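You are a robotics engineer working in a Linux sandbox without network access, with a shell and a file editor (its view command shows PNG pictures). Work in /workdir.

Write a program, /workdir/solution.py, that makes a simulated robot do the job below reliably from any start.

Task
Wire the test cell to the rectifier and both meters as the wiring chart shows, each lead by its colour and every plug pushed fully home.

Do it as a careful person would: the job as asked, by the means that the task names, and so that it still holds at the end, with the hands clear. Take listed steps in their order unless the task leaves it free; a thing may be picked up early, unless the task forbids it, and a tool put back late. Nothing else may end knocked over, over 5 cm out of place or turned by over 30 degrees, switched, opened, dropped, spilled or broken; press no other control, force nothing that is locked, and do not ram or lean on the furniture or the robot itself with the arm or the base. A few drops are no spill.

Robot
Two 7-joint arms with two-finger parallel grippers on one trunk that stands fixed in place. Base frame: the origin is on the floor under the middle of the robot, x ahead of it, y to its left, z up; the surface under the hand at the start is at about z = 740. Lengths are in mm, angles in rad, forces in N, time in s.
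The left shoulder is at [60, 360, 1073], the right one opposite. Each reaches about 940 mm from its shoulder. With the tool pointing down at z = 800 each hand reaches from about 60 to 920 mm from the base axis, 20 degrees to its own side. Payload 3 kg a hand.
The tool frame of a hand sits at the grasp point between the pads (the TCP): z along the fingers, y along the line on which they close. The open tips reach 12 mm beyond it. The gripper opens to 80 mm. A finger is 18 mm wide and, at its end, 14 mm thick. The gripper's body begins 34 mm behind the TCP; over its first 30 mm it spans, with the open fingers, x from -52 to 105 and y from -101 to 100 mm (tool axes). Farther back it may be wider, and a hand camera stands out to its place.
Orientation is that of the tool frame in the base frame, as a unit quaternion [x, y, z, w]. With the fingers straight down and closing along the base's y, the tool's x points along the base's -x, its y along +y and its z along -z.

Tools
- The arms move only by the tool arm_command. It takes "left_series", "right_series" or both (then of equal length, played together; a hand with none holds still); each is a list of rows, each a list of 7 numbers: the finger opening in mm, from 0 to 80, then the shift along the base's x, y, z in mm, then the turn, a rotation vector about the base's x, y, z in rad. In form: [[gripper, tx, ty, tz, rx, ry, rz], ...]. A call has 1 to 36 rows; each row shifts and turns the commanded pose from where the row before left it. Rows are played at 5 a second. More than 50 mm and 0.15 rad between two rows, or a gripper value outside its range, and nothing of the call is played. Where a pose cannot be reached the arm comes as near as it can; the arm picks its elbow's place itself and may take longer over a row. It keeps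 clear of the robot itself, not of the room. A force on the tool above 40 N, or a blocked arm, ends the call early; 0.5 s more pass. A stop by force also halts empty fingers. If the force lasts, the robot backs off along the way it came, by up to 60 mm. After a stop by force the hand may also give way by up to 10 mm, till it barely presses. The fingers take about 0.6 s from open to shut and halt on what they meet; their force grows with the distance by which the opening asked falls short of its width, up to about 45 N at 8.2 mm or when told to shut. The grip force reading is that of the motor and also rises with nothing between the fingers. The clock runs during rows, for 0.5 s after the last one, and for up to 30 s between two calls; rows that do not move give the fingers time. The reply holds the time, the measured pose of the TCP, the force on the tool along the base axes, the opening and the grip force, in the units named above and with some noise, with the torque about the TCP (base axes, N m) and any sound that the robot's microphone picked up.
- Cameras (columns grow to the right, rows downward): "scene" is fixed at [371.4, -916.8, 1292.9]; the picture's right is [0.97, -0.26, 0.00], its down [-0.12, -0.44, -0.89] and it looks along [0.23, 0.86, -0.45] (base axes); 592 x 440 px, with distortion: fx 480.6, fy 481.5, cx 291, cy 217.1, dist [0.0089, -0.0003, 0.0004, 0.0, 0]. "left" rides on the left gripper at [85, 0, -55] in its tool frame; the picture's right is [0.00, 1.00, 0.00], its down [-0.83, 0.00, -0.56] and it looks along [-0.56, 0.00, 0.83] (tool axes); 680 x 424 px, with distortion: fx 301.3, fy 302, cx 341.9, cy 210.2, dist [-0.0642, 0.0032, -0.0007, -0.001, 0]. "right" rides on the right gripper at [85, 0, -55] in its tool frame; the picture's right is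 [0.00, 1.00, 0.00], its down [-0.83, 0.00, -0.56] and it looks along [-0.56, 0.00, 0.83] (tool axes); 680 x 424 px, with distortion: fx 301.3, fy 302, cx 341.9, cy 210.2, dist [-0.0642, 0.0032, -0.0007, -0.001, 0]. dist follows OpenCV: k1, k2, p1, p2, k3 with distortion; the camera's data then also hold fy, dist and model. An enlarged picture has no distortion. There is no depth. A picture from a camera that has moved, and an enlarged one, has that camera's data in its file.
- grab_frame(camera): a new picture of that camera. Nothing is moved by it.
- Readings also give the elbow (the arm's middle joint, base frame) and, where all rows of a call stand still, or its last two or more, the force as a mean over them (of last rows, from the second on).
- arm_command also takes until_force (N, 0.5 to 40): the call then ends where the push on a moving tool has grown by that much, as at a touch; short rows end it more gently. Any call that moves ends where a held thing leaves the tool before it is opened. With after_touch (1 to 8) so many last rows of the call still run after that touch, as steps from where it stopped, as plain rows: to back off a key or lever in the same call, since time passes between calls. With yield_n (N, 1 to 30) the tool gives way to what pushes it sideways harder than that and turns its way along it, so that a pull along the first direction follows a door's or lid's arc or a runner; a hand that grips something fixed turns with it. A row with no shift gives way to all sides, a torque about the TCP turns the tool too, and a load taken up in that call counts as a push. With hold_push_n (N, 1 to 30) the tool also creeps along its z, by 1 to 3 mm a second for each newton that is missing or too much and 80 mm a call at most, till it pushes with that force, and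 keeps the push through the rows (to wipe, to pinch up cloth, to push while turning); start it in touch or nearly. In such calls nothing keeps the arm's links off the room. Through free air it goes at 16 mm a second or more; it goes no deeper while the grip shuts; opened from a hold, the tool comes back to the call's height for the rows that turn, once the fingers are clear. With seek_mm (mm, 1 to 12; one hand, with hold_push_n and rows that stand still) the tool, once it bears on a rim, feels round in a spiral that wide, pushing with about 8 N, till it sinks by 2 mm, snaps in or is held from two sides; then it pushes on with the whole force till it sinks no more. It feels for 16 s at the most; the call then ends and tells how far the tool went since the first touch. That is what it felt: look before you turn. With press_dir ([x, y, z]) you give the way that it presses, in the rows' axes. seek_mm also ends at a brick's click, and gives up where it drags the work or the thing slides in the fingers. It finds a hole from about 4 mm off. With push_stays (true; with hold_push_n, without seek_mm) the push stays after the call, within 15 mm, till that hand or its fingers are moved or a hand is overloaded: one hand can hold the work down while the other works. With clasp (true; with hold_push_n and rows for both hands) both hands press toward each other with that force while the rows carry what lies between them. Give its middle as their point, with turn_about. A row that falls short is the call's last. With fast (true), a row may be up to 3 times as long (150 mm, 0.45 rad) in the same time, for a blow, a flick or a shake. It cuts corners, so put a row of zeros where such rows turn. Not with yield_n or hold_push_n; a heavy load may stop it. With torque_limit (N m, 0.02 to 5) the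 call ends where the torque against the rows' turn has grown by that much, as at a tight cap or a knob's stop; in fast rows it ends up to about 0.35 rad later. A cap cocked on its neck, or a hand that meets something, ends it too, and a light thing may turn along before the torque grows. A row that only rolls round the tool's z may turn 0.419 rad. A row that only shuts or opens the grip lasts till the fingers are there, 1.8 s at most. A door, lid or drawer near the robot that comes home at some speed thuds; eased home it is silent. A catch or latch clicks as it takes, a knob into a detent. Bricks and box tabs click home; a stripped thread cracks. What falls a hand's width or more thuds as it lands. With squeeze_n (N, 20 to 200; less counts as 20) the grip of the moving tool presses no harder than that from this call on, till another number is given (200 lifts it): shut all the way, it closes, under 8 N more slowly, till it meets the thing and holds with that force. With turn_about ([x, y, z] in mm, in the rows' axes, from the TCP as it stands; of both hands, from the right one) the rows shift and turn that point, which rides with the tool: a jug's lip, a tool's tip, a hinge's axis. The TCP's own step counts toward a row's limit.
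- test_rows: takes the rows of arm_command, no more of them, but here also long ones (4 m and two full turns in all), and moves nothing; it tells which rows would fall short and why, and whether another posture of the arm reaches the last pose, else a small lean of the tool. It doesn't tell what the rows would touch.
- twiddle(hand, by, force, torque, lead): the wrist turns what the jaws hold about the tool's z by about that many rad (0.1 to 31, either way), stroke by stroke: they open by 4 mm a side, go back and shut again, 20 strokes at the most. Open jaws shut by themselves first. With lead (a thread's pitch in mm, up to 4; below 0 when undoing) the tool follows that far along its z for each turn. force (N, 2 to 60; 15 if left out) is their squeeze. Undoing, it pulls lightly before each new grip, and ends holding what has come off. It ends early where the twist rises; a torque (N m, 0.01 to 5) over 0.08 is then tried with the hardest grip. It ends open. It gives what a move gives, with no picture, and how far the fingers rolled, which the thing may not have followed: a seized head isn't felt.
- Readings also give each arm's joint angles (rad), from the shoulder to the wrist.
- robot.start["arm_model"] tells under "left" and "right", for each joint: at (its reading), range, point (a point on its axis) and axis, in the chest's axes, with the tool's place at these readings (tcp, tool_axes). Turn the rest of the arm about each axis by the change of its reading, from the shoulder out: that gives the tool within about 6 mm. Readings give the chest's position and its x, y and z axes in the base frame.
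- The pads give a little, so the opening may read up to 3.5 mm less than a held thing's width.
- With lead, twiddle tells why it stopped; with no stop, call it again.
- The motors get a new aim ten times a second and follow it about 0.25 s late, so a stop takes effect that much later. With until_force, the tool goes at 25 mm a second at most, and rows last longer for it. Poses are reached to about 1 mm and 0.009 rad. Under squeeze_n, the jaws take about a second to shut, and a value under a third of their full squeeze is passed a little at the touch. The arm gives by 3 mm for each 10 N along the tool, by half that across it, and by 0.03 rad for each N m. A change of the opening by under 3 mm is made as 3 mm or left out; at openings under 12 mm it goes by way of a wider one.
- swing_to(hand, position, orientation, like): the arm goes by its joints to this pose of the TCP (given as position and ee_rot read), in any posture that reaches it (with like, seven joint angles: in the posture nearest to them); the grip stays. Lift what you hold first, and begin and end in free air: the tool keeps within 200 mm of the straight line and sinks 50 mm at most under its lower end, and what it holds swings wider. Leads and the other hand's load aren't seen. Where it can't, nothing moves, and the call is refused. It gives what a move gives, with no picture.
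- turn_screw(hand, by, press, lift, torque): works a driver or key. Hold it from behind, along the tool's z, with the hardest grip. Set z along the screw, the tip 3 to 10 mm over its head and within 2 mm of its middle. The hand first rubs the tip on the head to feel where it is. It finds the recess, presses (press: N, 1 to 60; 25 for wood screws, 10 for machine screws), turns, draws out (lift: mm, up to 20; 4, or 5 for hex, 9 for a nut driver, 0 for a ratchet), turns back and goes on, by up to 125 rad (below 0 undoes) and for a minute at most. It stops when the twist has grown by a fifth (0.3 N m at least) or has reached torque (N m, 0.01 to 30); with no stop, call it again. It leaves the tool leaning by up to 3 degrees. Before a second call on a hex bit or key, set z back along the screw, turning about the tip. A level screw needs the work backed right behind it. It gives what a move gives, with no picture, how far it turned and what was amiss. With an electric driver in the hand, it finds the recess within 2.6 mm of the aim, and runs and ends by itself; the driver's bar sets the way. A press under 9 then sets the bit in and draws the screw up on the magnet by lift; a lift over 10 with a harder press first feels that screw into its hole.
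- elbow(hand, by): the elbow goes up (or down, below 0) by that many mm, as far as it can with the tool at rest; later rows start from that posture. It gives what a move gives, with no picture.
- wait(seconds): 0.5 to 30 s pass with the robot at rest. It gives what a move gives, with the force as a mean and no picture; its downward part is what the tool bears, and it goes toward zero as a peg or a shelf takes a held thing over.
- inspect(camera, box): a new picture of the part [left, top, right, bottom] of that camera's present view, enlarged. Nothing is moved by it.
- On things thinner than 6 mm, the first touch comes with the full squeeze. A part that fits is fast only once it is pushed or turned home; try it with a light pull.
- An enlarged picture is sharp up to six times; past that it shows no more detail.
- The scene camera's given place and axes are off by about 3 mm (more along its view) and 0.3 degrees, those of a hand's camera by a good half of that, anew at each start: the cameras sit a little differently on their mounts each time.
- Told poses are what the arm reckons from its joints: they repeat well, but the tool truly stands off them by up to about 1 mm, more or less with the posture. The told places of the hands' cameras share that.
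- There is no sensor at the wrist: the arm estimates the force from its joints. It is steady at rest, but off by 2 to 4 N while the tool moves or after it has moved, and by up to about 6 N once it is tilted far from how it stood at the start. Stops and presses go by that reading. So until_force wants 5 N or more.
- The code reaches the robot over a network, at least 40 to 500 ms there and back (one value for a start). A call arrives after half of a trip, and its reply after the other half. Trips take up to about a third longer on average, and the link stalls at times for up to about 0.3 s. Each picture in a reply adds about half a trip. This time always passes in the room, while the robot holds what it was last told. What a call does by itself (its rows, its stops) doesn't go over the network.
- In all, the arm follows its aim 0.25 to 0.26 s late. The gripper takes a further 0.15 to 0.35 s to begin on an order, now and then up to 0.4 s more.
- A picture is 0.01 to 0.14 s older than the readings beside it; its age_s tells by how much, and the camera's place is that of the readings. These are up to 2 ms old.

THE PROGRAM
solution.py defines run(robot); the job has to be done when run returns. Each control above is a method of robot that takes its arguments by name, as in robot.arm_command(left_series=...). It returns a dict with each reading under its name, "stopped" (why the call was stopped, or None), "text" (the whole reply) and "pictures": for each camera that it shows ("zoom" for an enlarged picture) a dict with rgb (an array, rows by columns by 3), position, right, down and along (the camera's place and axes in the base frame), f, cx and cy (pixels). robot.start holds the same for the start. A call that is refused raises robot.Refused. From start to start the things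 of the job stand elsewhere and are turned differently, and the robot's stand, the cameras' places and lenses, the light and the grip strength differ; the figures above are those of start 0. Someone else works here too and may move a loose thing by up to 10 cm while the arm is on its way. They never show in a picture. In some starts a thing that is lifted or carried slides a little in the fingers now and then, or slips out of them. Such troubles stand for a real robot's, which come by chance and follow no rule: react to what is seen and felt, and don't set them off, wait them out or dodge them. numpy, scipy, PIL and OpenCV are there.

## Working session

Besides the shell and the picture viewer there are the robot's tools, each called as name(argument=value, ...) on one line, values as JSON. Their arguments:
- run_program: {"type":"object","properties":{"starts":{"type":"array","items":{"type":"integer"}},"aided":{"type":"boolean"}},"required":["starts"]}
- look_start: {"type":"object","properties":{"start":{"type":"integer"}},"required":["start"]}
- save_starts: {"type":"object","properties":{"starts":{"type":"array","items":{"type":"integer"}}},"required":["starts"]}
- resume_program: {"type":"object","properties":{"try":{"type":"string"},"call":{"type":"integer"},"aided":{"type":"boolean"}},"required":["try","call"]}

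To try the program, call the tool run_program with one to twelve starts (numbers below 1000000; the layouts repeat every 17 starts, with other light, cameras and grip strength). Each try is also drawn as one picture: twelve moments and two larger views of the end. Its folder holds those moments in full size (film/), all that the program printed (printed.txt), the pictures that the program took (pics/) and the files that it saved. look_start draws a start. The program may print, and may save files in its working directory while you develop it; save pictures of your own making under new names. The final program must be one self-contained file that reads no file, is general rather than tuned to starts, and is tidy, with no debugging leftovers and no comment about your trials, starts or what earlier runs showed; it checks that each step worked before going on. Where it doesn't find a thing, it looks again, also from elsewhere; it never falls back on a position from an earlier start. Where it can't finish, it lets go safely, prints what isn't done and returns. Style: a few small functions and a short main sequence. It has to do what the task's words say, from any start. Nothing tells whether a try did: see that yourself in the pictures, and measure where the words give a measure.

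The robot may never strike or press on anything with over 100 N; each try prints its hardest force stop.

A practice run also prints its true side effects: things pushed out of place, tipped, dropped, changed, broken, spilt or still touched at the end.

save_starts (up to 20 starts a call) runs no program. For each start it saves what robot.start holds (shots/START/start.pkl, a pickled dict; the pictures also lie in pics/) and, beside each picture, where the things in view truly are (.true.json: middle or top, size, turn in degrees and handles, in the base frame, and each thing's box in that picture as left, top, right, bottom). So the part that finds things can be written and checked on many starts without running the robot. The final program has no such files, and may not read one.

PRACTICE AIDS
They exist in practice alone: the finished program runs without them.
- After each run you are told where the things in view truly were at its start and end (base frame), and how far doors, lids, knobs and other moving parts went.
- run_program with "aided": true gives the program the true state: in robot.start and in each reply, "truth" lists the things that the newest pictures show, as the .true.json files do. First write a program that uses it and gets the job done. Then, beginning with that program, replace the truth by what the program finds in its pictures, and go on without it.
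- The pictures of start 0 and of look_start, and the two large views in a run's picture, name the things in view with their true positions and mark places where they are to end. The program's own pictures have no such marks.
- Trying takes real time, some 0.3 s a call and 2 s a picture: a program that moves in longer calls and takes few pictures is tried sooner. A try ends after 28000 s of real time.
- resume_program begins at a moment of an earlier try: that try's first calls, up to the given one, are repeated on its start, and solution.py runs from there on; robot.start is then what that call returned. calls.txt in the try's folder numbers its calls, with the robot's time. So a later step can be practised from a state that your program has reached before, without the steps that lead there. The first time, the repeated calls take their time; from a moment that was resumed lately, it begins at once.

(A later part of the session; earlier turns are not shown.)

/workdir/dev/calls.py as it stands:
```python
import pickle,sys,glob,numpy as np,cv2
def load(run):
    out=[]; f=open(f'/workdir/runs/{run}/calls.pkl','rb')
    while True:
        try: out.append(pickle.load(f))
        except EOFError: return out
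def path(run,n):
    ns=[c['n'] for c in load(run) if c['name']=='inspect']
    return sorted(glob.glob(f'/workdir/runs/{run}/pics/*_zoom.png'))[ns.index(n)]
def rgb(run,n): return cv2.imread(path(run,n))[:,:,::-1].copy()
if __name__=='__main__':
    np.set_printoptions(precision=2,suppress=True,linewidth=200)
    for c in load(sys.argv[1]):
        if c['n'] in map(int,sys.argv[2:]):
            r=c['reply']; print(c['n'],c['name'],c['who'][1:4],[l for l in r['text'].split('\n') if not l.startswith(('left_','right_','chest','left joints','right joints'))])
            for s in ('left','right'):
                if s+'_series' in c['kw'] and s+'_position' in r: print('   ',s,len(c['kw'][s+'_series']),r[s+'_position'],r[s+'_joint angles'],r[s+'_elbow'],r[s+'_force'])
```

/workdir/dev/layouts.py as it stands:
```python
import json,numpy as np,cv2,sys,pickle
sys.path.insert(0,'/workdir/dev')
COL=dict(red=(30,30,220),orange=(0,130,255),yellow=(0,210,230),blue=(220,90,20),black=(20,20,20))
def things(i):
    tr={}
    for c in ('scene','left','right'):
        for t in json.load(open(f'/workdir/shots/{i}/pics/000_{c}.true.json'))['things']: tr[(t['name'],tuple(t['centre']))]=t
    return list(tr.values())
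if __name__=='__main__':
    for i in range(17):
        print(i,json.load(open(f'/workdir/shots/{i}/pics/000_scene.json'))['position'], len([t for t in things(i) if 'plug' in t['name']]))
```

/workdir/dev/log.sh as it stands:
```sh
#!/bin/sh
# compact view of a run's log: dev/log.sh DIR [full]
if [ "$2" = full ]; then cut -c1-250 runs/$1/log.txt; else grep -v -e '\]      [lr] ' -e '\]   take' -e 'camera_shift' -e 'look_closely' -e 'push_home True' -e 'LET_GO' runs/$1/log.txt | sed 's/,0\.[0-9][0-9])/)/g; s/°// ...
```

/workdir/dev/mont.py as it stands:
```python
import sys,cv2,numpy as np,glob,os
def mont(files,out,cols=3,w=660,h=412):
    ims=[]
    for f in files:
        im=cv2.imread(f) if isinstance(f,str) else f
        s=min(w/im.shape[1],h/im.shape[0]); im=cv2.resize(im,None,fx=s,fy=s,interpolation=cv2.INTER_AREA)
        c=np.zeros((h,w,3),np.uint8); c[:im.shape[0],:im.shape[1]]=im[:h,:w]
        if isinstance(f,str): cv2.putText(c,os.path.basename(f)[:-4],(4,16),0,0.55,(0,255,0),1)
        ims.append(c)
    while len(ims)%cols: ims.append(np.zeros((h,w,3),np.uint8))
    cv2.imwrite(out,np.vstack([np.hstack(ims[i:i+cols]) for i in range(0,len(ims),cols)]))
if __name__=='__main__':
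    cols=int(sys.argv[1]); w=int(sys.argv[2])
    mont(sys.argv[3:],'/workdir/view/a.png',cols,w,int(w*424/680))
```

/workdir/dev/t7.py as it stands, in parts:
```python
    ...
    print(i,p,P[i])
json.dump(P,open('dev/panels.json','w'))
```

```bash
cd /workdir && cat > dev/t8.py <<'EOF'
import sys,json; sys.path.insert(0,'dev')
from layouts import *
from mont import mont
P=json.load(open('dev/panels.json')); ims=[]
S=[("yellow", 0), ("blue", 54), ("blue", 135), ("yellow", 193), ("black", 251),("orange", 309), ("orange", 390), ("red", 444), ("red", 542), ("black", 622)]
for i in range(17):
    x0,y0=P[str(i)]; im=np.full((400,1100,3),200,np.uint8)
    px=lambda p:(int(850-(p[1]-y0)),int(30+x0-p[0]))
    cv2.rectangle(im,(150,0),(905,30),(120,120,120),-1)
    for D in (100,200,300): cv2.line(im,(0,30+D),(1100,30+D),(180,180,180),1)
    for c,a in S: cv2.circle(im,(850-a,22),8,COL[c],-1)
    cv2.line(im,(850+y0,370),(850+y0,400),(0,0,0),3)
    T=things(i); out=[]
    for c in COL:
        ps=[np.array(t['centre']) for t in T if t['name']==c+' plug']; ps.sort(key=lambda p:p[1])
        cv2.line(im,px(ps[0]),px(ps[1]),COL[c],4); u=(ps[1]-ps[0])/np.linalg.norm(ps[1]-ps[0])
        for p,s in zip(ps,(-1,1)): cv2.line(im,px(p-s*u*15),px(p+s*u*7),COL[c],13); cv2.line(im,px(p+s*u*11),px(p+s*u*29),(255,255,255),4)
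        out.append(f"{c[:3]}({x0-ps[0][0]:.0f},{ps[0][1]-y0:.0f}|{x0-ps[1][0]:.0f},{ps[1][1]-y0:.0f})")
    cv2.putText(im,f"{i} x{x0}",(5,385),0,1.3,(0,0,0),3); ims.append(im); print(i,x0,y0,*out)
mont(ims,'view/a.png',3,600,218)
EOF
python3 dev/t8.py
```

```text
0 740 -338 red(73,325|35,657) ora(154,237|138,591) yel(91,-102|194,299) blu(1,-107|33,225) bla(90,183|96,737)
1 740 -238 red(29,354|41,687) ora(157,281|168,635) yel(220,89|129,493) blu(104,-69|101,265) bla(266,69|221,621)
2 740 -338 red(82,301|51,634) ora(166,200|119,551) yel(250,55|207,467) blu(121,80|41,404) bla(294,116|199,662)
3 790 -288 red(37,305|74,637) ora(304,189|200,525) yel(175,24|278,425) blu(122,-48|130,286) bla(204,187|155,739)
4 690 -288 red(45,257|68,588) ora(144,247|188,599) yel(50,31|177,425) blu(101,129|47,458) bla(275,133|246,686)
5 790 -288 red(35,354|51,687) ora(66,222|143,568) yel(181,-76|212,337) blu(149,36|110,366) bla(62,-19|186,493)
6 690 -338 red(64,264|76,597) ora(161,217|133,570) yel(158,16|111,428) blu(101,-68|100,266) bla(225,158|126,703)
7 790 -238 red(78,346|81,680) ora(172,279|121,629) yel(84,111|176,514) blu(72,35|32,367) bla(307,98|186,639)
8 740 -338 red(85,276|45,608) ora(93,124|95,478) yel(163,78|193,491) blu(110,-19|36,307) bla(149,173|202,724)
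9 690 -338 red(58,355|45,689) ora(159,156|119,508) yel(276,-35|179,367) blu(51,76|99,407) bla(241,156|114,695)
10 740 -288 red(34,296|57,630) ora(148,248|111,600) yel(58,87|80,498) blu(123,0|118,334) bla(332,-1|288,551)
11 690 -338 red(79,348|96,681) ora(168,211|186,565) yel(154,95|100,505) blu(87,6|111,339) bla(237,64|231,618)
12 740 -338 red(65,342|32,674) ora(147,222|128,576) yel(226,62|174,472) blu(44,49|111,376) bla(273,-1|237,552)
13 790 -288 red(67,309|88,643) ora(158,242|171,596) yel(230,13|210,427) blu(48,36|109,364) bla(263,-17|314,535)
14 790 -288 red(45,278|48,612) ora(83,180|100,534) yel(178,104|193,518) blu(106,-25|126,308) bla(230,0|277,552)
15 690 -338 red(47,328|85,660) ora(142,216|261,547) yel(201,-28|183,386) blu(134,133|119,467) bla(280,163|159,702)
16 740 -288 red(130,297|87,628) ora(170,281|206,633) yel(183,99|98,504) blu(132,102|60,427) bla(239,-17|232,537)
```

View /workdir/view/a.png

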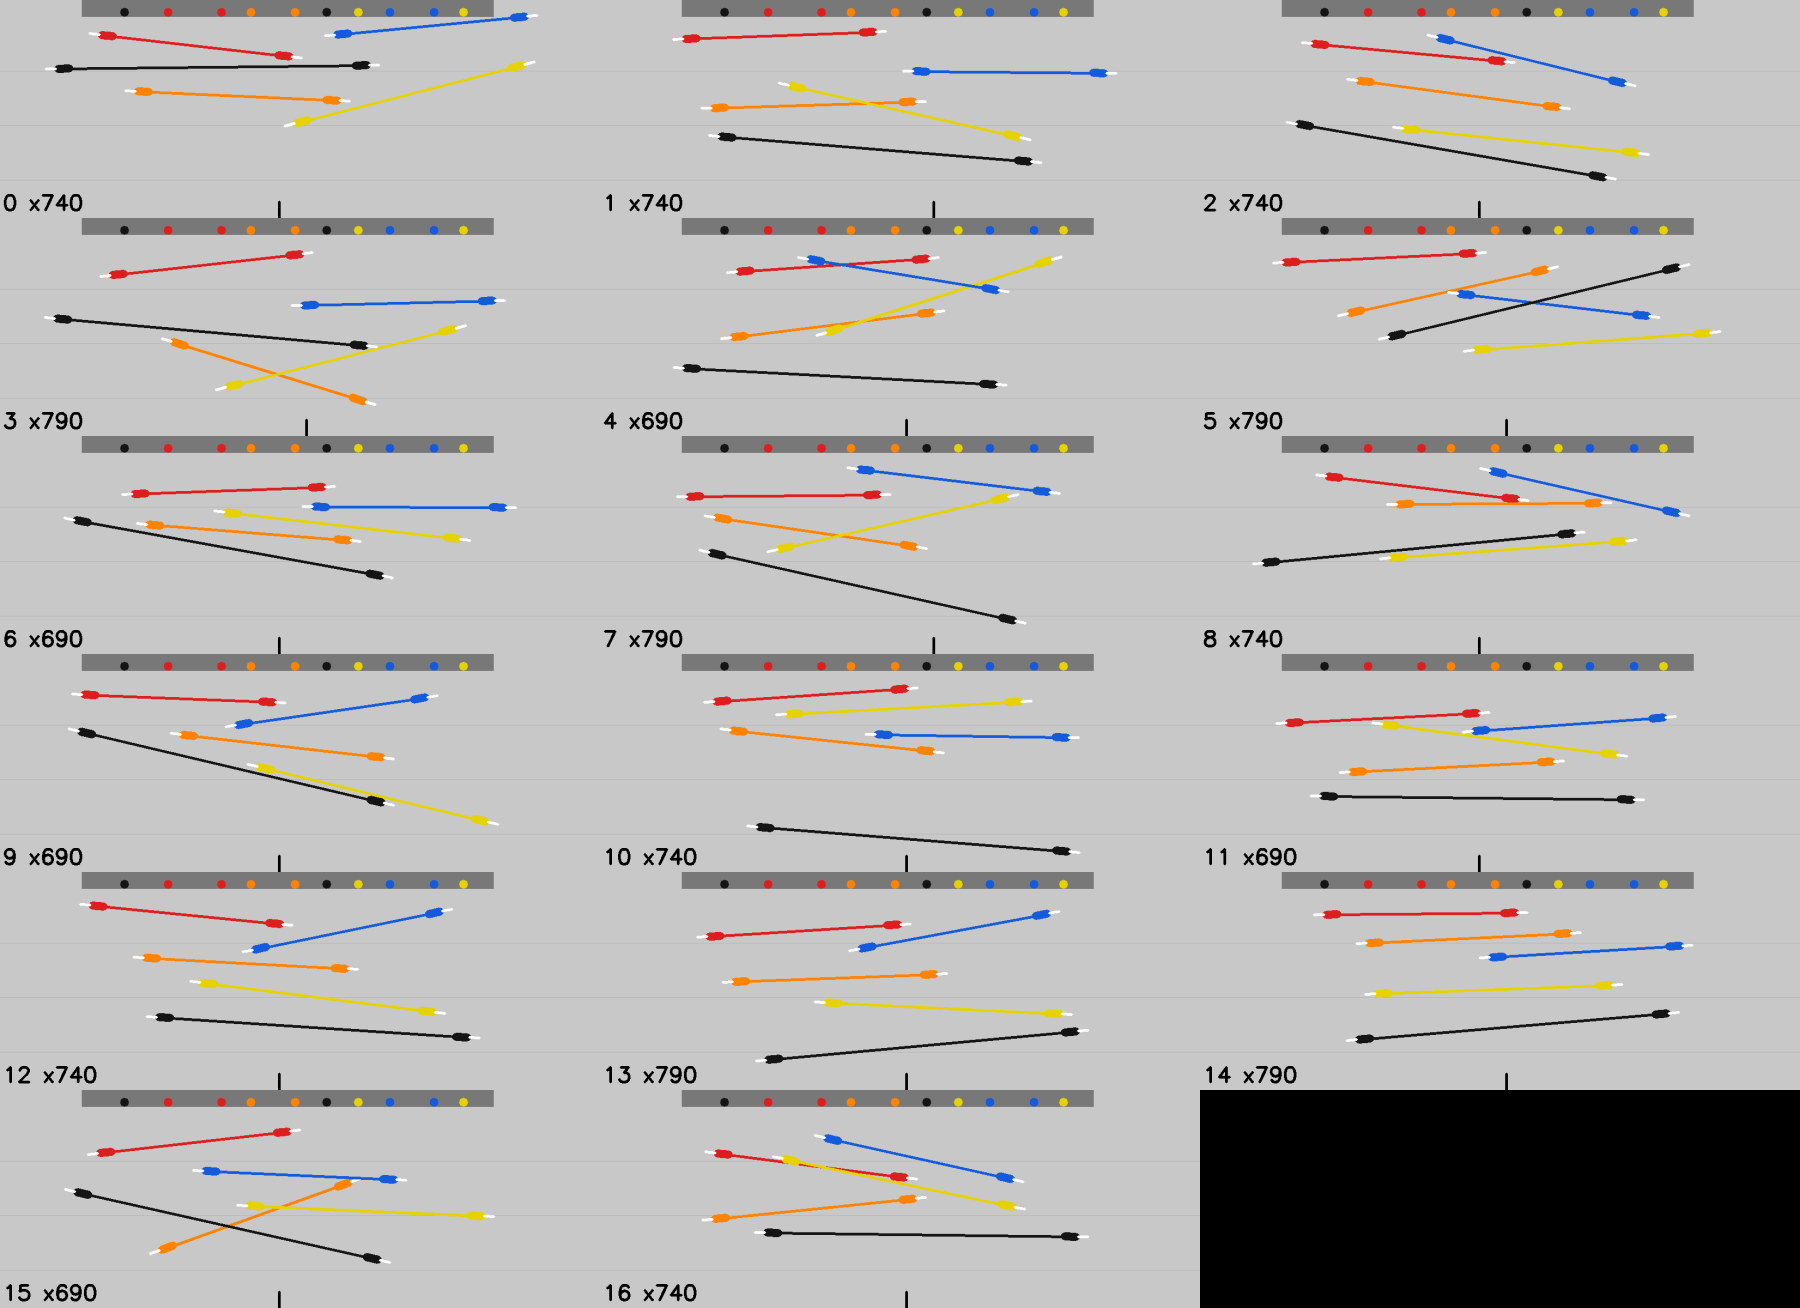

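```bash
cd /workdir && dev/log.sh 007_start6 full | awk '/^\[(19[9]|20[0-9]|21[0-9])/' ; echo; dev/log.sh 007_start10 full | grep -B14 -A3 "push_home False" | head -60; echo; dev/log.sh 007_start1 full | grep -B8 -A3 "left the" | head -30
```

```text
[199   281] survey ora5(220,230,-64°,0.88) bla4(222,163,-92°,0.80) bla9(127,693,77°,0.76) home [0, 1, 2, 3, 6, 7, 8] red blu yel ora bla 
[200   281] PLUG_IN ora5(220,230,-64°,0.88) R grip(-49°,j32,h5.0,c0.7) pose(101,309,41,-0°)
[202   285]   look_closely ora5(218,226,-65°,0.88)
[204   288]      r [224.8 234.1  19.8] F [0.8, -1.4, 0.7] o 32.9 {'until_force': 7}
[205   289]      r [224.8 234.1  19.9] F [0.8, -1.4, 0.7] o 11.8 
[205   289]   take [-4.9  0.  17.7]
[210   296]      r [ 41.9 309.7  61.3] F [2.2, -1.9, 0.5] o 11.8 {'until_force': 12} stopped in row 6 (right hand): the force on the tool changed by as much as was asked; the commanded 
[211   313]      r [ 41.8 308.   66.2] F [-6.7, 2.0, 0.2] o 11.8 {'seek_mm': 5} the right tool went since the first touch: [0.0, -1.5, 5.1]
[211   313]   push_home False
[211   313]   SETBACK in plug_in the orange plug didn't snap in
[211   313] LET_GO
[213   317]      r [107.1 305.7  21.1] F [2.1, -0.8, 0.5] o 11.8 {'until_force': 7}
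[214   318]      r [107.1 305.8  21.2] F [2.1, -0.8, 0.6] o 31.8 
[217   321] survey ora5(97,300,-3°,0.91) bla4(222,161,-90°,0.80) bla9(127,694,76°,0.75) home [0, 1, 2, 3, 6, 7, 8] red blu yel ora bla 
[218   321] PLUG_IN ora5(97,300,-3°,0.91) R grip(-3°,j22,h5.0,c0.1) pose(101,309,41,-0°)

[146   236]      l [ 36.4 444.7  58.1] F [-7.4, 2.7, -1.5] o 11.9 {'until_force': 12}
[147   239]      l [ 23.3 445.   57.8] F [-9.0, 0.9, 1.7] o 11.9 {'until_force': 24} heard: snap stopped in row 13 (left hand): the force on the tool changed by as much as was asked; the commanded 
[147   239]   push_home True
[148   241]      l [ 23.3 445.   57.8] F [-4.5, -1.4, 0.3] o 30.0 
[152   246] survey ora5(200,248,-44°,0.89) ora6(136,444,-6°,0.87) yel3(194,129,-58°,0.90) yel0(69,111,-83°,0.89) blu2(240,163,21°,0.83) blu1(241,2,-5°,0.80) bla9(286,548,81°,0.79) bla4(331,5,-93°,0.75) home [7, 8] red yel blu ora bla 
[153   246] PLUG_IN yel3(194,129,-58°,0.90) R grip(-43°,j32,h3.0,c0.2) pose(101,193,39,0°)
[155   251]   look_closely yel3(193,129,-58°,0.94)
[157   255]      r [201.6 135.4  17.8] F [-0.2, -0.1, -0.4] o 32.1 {'until_force': 7}
[158   256]      r [201.6 135.5  17.9] F [0.0, 0.0, -0.2] o 11.9 
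[158   256]   take [-5.9 -0.  16. ]
[163   264]      r [ 43.7 192.9  58.9] F [-1.6, 0.6, -0.4] o 11.9 {'until_force': 12} stopped in row 7 (right hand): the force on the tool changed by as much as was asked; the commanded 
[164   270]      r [ 36.  195.1  55.7] F [0.6, 1.8, 1.1] o 11.9 {'seek_mm': 5} the right tool went since the first touch: [7.8, 1.9, -3.0] stopped in row 2 (right hand): it sank and bears again, or is held from two sides; the commanded pos
[165   272]      r [ 36.  195.   55.7] F [-1.4, 0.4, 2.4] o 11.9 {'until_force': 24} stopped in row 6 (right hand): the force on the tool changed by as much as was asked; the commanded 
[166   275]      r [ 35.6 195.1  56. ] F [-2.1, 1.5, 1.9] o 11.9 {'until_force': 35} stopped in row 7 (right hand): the force on the tool changed by as much as was asked; the commanded 
[166   275]   push_home False
[166   275]   SETBACK in plug_in the yellow plug didn't snap in
[166   275] LET_GO
[168   279]      r [108.7 195.4  19.8] F [0.7, -0.1, -0.9] o 11.9 {'until_force': 7}
--
[318   512] survey ora6(126,458,37°,0.82) bla4(331,5,-93°,0.82) bla9(287,549,82°,0.80) home [0, 1, 2, 3, 5, 7, 8] red yel blu ora bla 
[319   512] PLUG_IN ora6(126,458,37°,0.82) L grip(52°,j32,h5.0,c1.4) pose(101,390,41,0°)
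[321   517]   look_closely ora6(126,458,38°,0.81)
[323   521]      l [131.8 449.4  23.5] F [-1.3, -2.6, 3.1] o 32.1 {'until_force': 7} stopped in row 4 (left hand): the force on the tool changed by as much as was asked; the commanded p
[323   521]   SETBACK in take the hand met something on its way down
[323   521] LET_GO
[326   524] survey ora6(128,459,38°,0.83) bla4(331,5,-92°,0.82) bla9(288,548,83°,0.80) home [0, 1, 2, 3, 5, 7, 8] red yel blu ora bla 
[327   524] PLUG_IN ora6(128,459,38°,0.83) L grip(-4°,j50,h5.0,c2.0) pose(101,390,41,0°)
[329   529]   look_closely ora6(126,459,38°,0.88)
[331   533]      l [131.9 459.2  19.7] F [-3.4, -3.0, -0.1] o 50.0 {'until_force': 7}
[332   535]      l [131.5 459.4  21.4] F [-3.4, -1.8, 2.8] o 11.6 
[332   535]   take [-5.  -0.  17.6]
[337   541]      l [ 46.5 389.5  61.7] F [-5.2, 0.4, -0.6] o 11.6 {'until_force': 12} stopped in row 7 (left hand): the force on the tool changed by as much as was asked; the commanded p
[338   559]      l [ 43.3 395.   60.2] F [-12.7, -2.2, -3.1] o 11.6 {'seek_mm': 5} the left tool went since the first touch: [2.1, 5.7, -0.7]
[338   559]   push_home False
[338   559]   SETBACK in plug_in the orange plug didn't snap in
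[338   559] LET_GO
[340   563]      l [104.6 400.3  26. ] F [-1.3, 1.1, 1.7] o 11.6 {'until_force': 7} stopped in row 8 (left hand): the force on the tool changed by as much as was asked; the commanded p

[155   235]   push_home True
[156   236]      r [ 24.4 135.3  61. ] F [0.0, -1.3, 1.6] o 30.0 
[160   240] survey ora5(254,111,-90°,0.92) ora6(135,397,28°,0.88) yel3(149,266,92°,0.91) yel0(216,21,-88°,0.91) bla9(219,617,83°,0.81) bla4(263,74,-90°,0.79) home [1, 2, 7, 8] red blu ora yel bla 
[161   240] PLUG_IN ora5(254,111,-90°,0.92) R grip(-75°,j32,h5.0,c1.7) pose(101,309,41,0°)
[163   244]   look_closely ora5(254,113,-90°,0.91)
[165   247]      r [255.8 123.1  19.9] F [-0.9, 0.0, 0.3] o 33.1 {'until_force': 7}
[166   249]      r [255.9 123.2  20.2] F [-0.6, 0.0, 0.2] o 12.9 
[166   249]   take [-4.9  0.  17.8]
[167   252]      r [101.8 309.1  43.2] F [0.6, -2.5, 2.0] o 0.0  stopped in row 13 (right hand): the held thing left the tool; the commanded pose is now the measured
[167   252]   SETBACK in plug_in a move ended early
[167   252] LET_GO
[170   255] survey ora6(134,425,10°,0.91) ora5(75,326,26°,0.90) yel0(217,20,-88°,0.91) yel3(150,267,91°,0.90) bla4(63,250,-36°,0.85) bla9(215,627,62°,0.80) home [1, 2, 7, 8] red blu ora yel bla 
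```

```bash
cd /workdir && cat > dev/inhand.py <<'EOF'
import sys; sys.path.insert(0,'/workdir/dev')
from calls import *; from mont import mont
ims=[]
for run in sys.argv[1:]:
    C=load(run)
    for k,c in enumerate(C):
        if c['name']=='inspect' and 'plug_in' in c['who'][:3]:
            im=cv2.imread(path(run,c['n']))
            ok=any('snap' in d['reply']['text'] for d in C[k:k+8]); seek=any('seek_mm' in d['kw'] for d in C[k:k+6])
            cv2.putText(im,f"{run[4:]} {c['n']} {'ok' if ok else 'FAIL'} {'seek' if seek else ''}",(5,30),0,1,(0,255,0),2); ims.append(im)
print(len(ims),ims[0].shape)
mont(ims[:24],'/workdir/view/a.png',6,320,320)
EOF
python3 dev/inhand.py 007_start6 007_start10
```

```text
22 (423, 680, 3)
```

View /workdir/view/a.png

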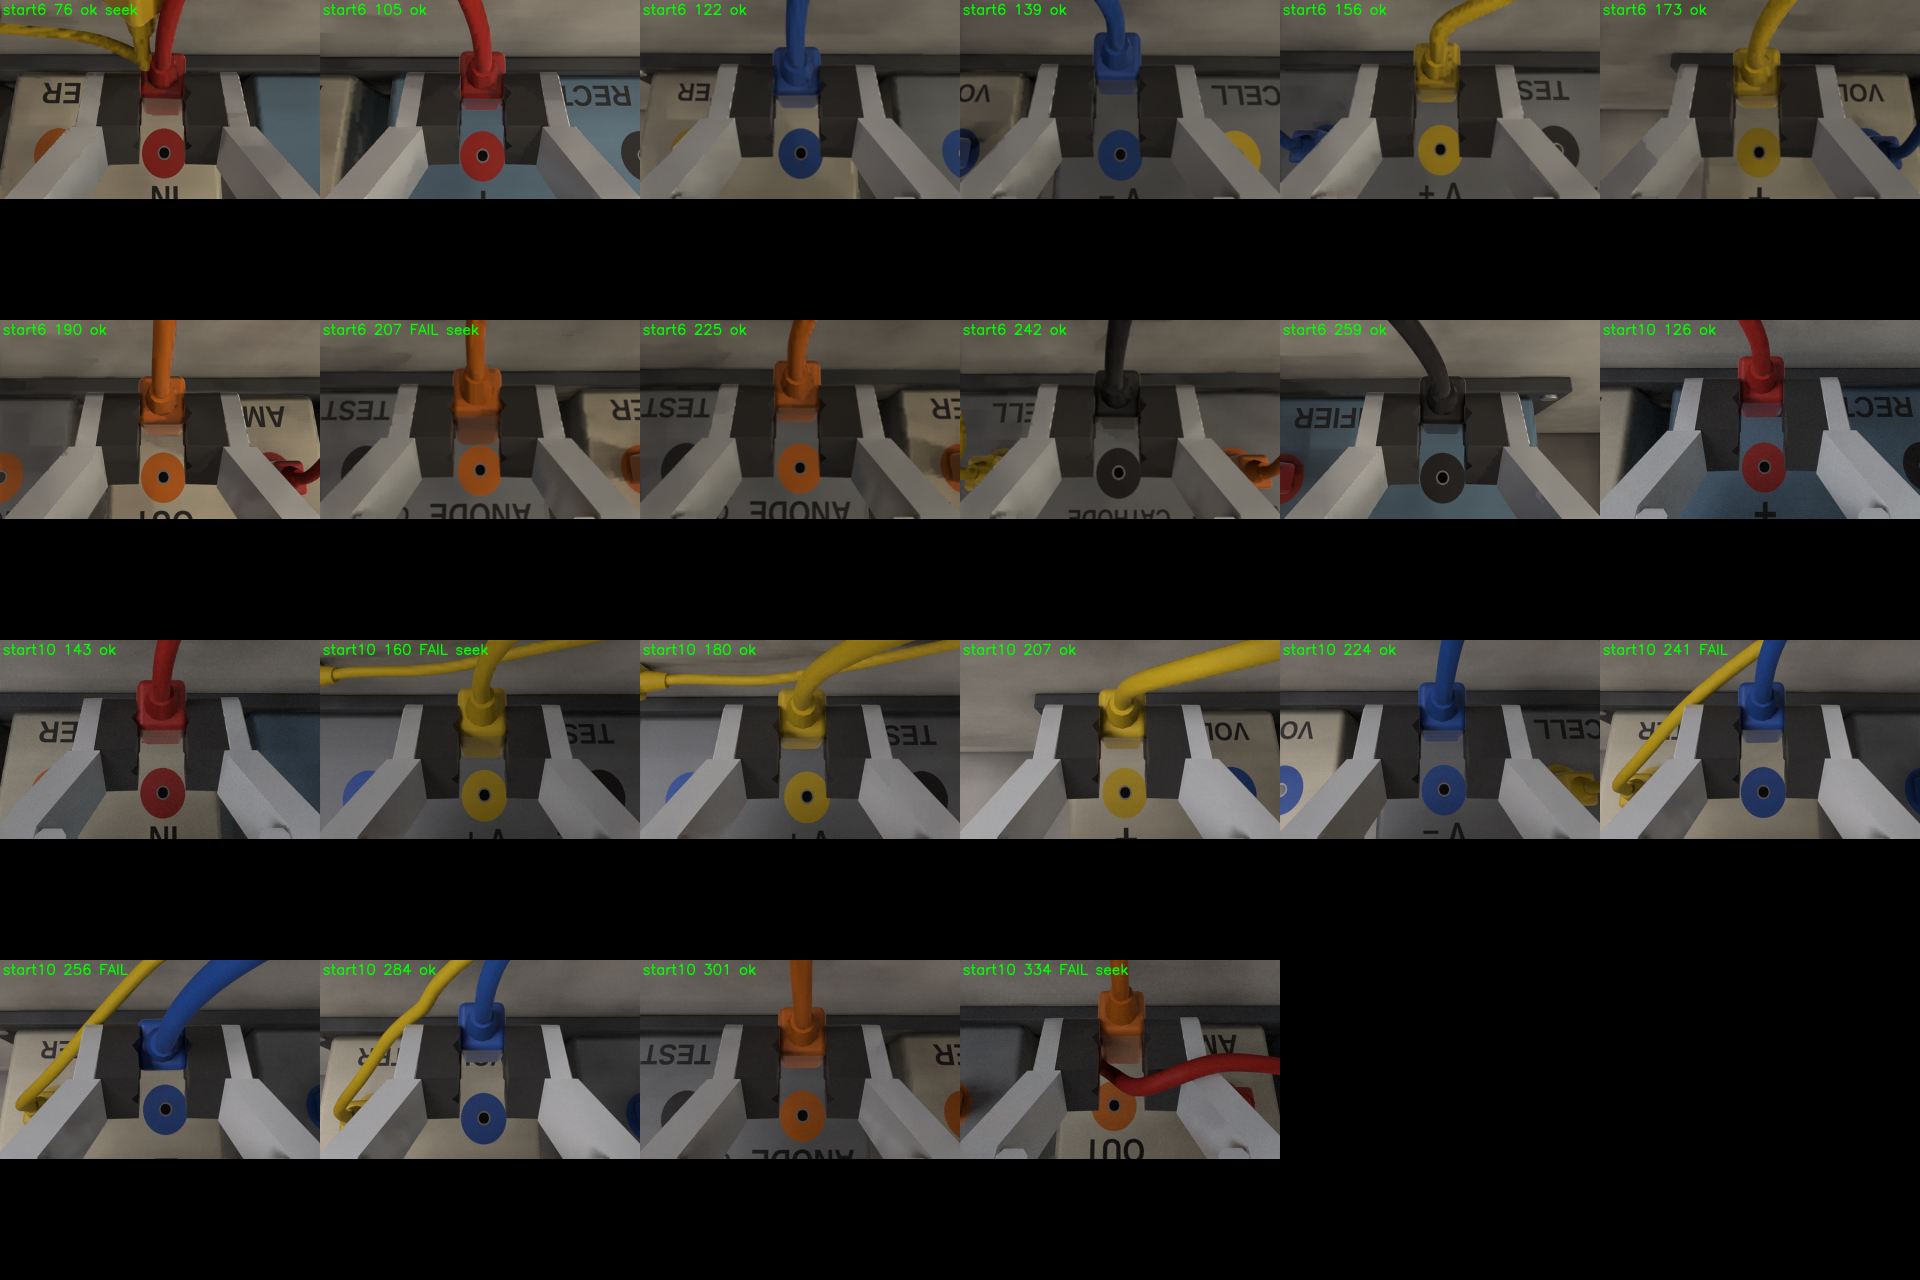

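```bash
cd /workdir && dev/log.sh 007_start6 full | tail -12 | cut -c1-260; python3 dev/calls.py 007_start6 265 266 267; python3 - <<'EOF'
import sys; sys.path.insert(0,'/workdir/dev')
from calls import *
C=load('007_start6')
for c in C:
    if c['name']=='arm_command' and 'survey' in c['who']:
        r=c['reply']; print(c['n'],np.round(r['left_joint angles'],1),np.round(r['right_joint angles'],1))
print(pickle.load(open('/workdir/shots/0/start.pkl','rb'))['arm_model']['left'])
EOF
```

```text
[256   373]      l [136.3 671.   18.1] F [-0.9, -0.4, 1.7] o 32.9 {'until_force': 7}
[257   375]      l [136.3 670.9  18.1] F [-1.0, -0.3, 1.6] o 11.8 
[257   375]   take [-5.7 -0.  16.2]
[262   382]      l [ 37.9 622.4  59.2] F [-5.5, 0.2, 2.9] o 11.8 {'until_force': 12}
[263   384]      l [ 28.5 622.4  59.6] F [-4.3, 2.0, 1.7] o 11.8 {'until_force': 24} heard: snap stopped in row 11 (left hand): the force on the tool changed by as much as was asked; the commanded 
[263   384]   push_home True
[264   386]      l [ 28.4 622.4  59.7] F [-1.2, 0.0, 1.9] o 30.0 
[266   388]      l [ 49.6 621.8 124.7] F [-0.9, 0.0, 1.3] o 30.0  left hand out of reach, approached as far as the arm can: row 1 (row 1: joint 1, 3 at its end (1 is 
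[266   388]   SETBACK in survey a move ended early
[266   388] LET_GO
[269   391] survey home [0, 1, 2, 3, 4, 5, 6, 7, 8, 9] red blu yel ora bla 
[279   391] END [0, 1, 2, 3, 4, 5, 6, 7, 8, 9]
265 arm_command ['go', 'shift', 'plug_in'] ['time: 386.9']
    left 2 [642.2, 283.7, 844.7] [-2.875, -0.464, 2.866, 2.272, -0.948, -0.126, 1.019] [271.1, 325.1, 1320.1] [-0.5, -0.9, 0.5]
266 arm_command ['survey', 'g', 'wire'] ['time: 387.6', 'left hand out of reach, approached as far as the arm can: row 1 (row 1: joint 1, 3 at its end (1 is at the shoulder); short by 13.0 mm and 0.017 rad)']
    left 8 [640.7, 283.9, 865.1] [-2.857, -0.408, 2.857, 2.306, -0.901, -0.108, 0.969] [257.0, 326.9, 1332.0] [-0.9, 0.0, 1.3]
    right 8 [429.5, -470.7, 1100.7] [1.831, 0.829, -2.3, 2.471, 0.597, 1.347, -0.813] [69.1, -154.9, 1327.2] [0.3, -1.3, 0.8]
267 arm_command ['survey', 'g', 'wire'] ['time: 390.6']
    left 7 [489.8, 199.9, 1080.0] [-2.084, 0.257, 2.468, 2.243, -0.113, 1.23, 0.456] [96.0, 401.0, 1395.0] [0.1, -0.3, 1.4]
    right 7 [488.2, -250.9, 1080.3] [1.934, 0.869, -1.972, 2.236, 0.74, 1.531, -0.37] [53.1, -127.2, 1302.0] [1.4, -0.8, -0.1]
5 [ 0.2 -0.2  0.1  2.2  0.1  1.2  0.3] [ 0.2 -0.2  0.   2.3  0.   1.2  0.2]
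10 [ 0.2 -0.2  0.1  2.2  0.1  1.2  0.3] [ 0.5 -0.3 -0.3  2.3 -0.   1.2  0.3]
22 [-0.5 -0.3  0.8  2.2  0.2  1.3  0.2] [ 0.5 -0.3 -0.3  2.3 -0.   1.2  0.3]
34 [-0.5 -0.3  0.8  2.2  0.2  1.3  0.2] [ 1.5 -0.6 -1.1  2.3 -0.5  1.3  0.6]
46 [-0.5 -0.3  0.8  2.2  0.2  1.3  0.2] [ 2.4  0.4 -2.3  2.3  0.3  1.3 -0. ]
56 [-0.5 -0.3  0.8  2.2  0.2  1.2  0.2] [ 2.4  0.4 -2.3  2.3  0.3  1.3 -0. ]
66 [-0.5 -0.3  0.8  2.2  0.2  1.3  0.2] [ 2.4  0.4 -2.3  2.3  0.3  1.3 -0. ]
83 [ 1.5 -0.4 -1.   2.2 -0.3  1.3  0.6] [ 2.2  0.5 -2.1  2.3  0.5  1.3 -0.2]
95 [ 1.5 -0.4 -1.1  2.2 -0.3  1.3  0.6] [ 2.1  0.6 -2.1  2.3  0.5  1.4 -0.2]
112 [ 0.6 -0.2 -0.3  2.2 -0.   1.2  0.4] [ 2.1  0.6 -2.1  2.3  0.5  1.4 -0.2]
129 [ 0.6 -0.2 -0.2  2.2 -0.   1.2  0.4] [ 2.2  0.6 -2.1  2.3  0.5  1.4 -0.2]
146 [ 0.6 -0.2 -0.2  2.2  0.   1.2  0.4] [ 2.1  0.6 -2.   2.3  0.5  1.4 -0.2]
163 [ 0.6 -0.2 -0.2  2.2  0.   1.2  0.4] [ 2.1  0.6 -2.   2.3  0.5  1.4 -0.2]
180 [ 0.5 -0.2 -0.2  2.2  0.   1.2  0.4] [ 2.   0.7 -2.   2.2  0.6  1.4 -0.3]
197 [-2.   0.3  2.4  2.2 -0.1  1.2  0.5] [ 2.   0.7 -2.   2.2  0.6  1.4 -0.3]
215 [-2.   0.3  2.4  2.2 -0.1  1.2  0.5] [ 2.   0.8 -2.   2.2  0.7  1.5 -0.4]
232 [-2.   0.3  2.4  2.2 -0.1  1.2  0.5] [ 2.   0.8 -2.   2.2  0.7  1.5 -0.4]
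249 [-2.   0.3  2.4  2.2 -0.1  1.2  0.5] [ 1.9  0.8 -2.   2.2  0.7  1.5 -0.4]
266 [-2.9 -0.4  2.9  2.3 -0.9 -0.1  1. ] [ 1.8  0.8 -2.3  2.5  0.6  1.3 -0.8]
267 [-2.1  0.3  2.5  2.2 -0.1  1.2  0.5] [ 1.9  0.9 -2.   2.2  0.7  1.5 -0.4]
{'at': [0.13265, -0.2611, 0.13387, 2.34241, 0.03805, 1.05802, 0.2412], 'range': [[-2.86234, 2.86234], [-1.72788, 1.72788], [-2.86234, 2.86234], [0.10472, 3.03687], [-2.86234, 2.86234], [-0.57596, 3.12414], [-3.64774, 2.07694]], 'point': [[60.0, 360.0, 0.0], [60.0, 360.0, 0.0], [-20.8, 370.8, 305.3], [56.0, 349.4, 326.4], [419.3, 256.2, 209.9], [419.3, 256.2, 209.9], [504.8, 235.1, 103.0]], 'axis': [[0.0, 0.0, -1.0], [0.1323, 0.9912, 0.0], [0.2558, -0.0342, -0.9661], [0.2589, 0.9653, 0.0344], [-0.846, 0.2094, 0.4904], [0.2409, 0.9705, 0.0013], [-0.0006, -0.0011, 1.0]], 'slides': [False, False, False, False, False, False, False], 'tcp': [504.8, 235.2, 3.0], 'tool_axes': [[-1.0, 0.0021, -0.0006], [0.0021, 1.0, 0.0011], [0.0006, 0.0011, -1.0]]}
```

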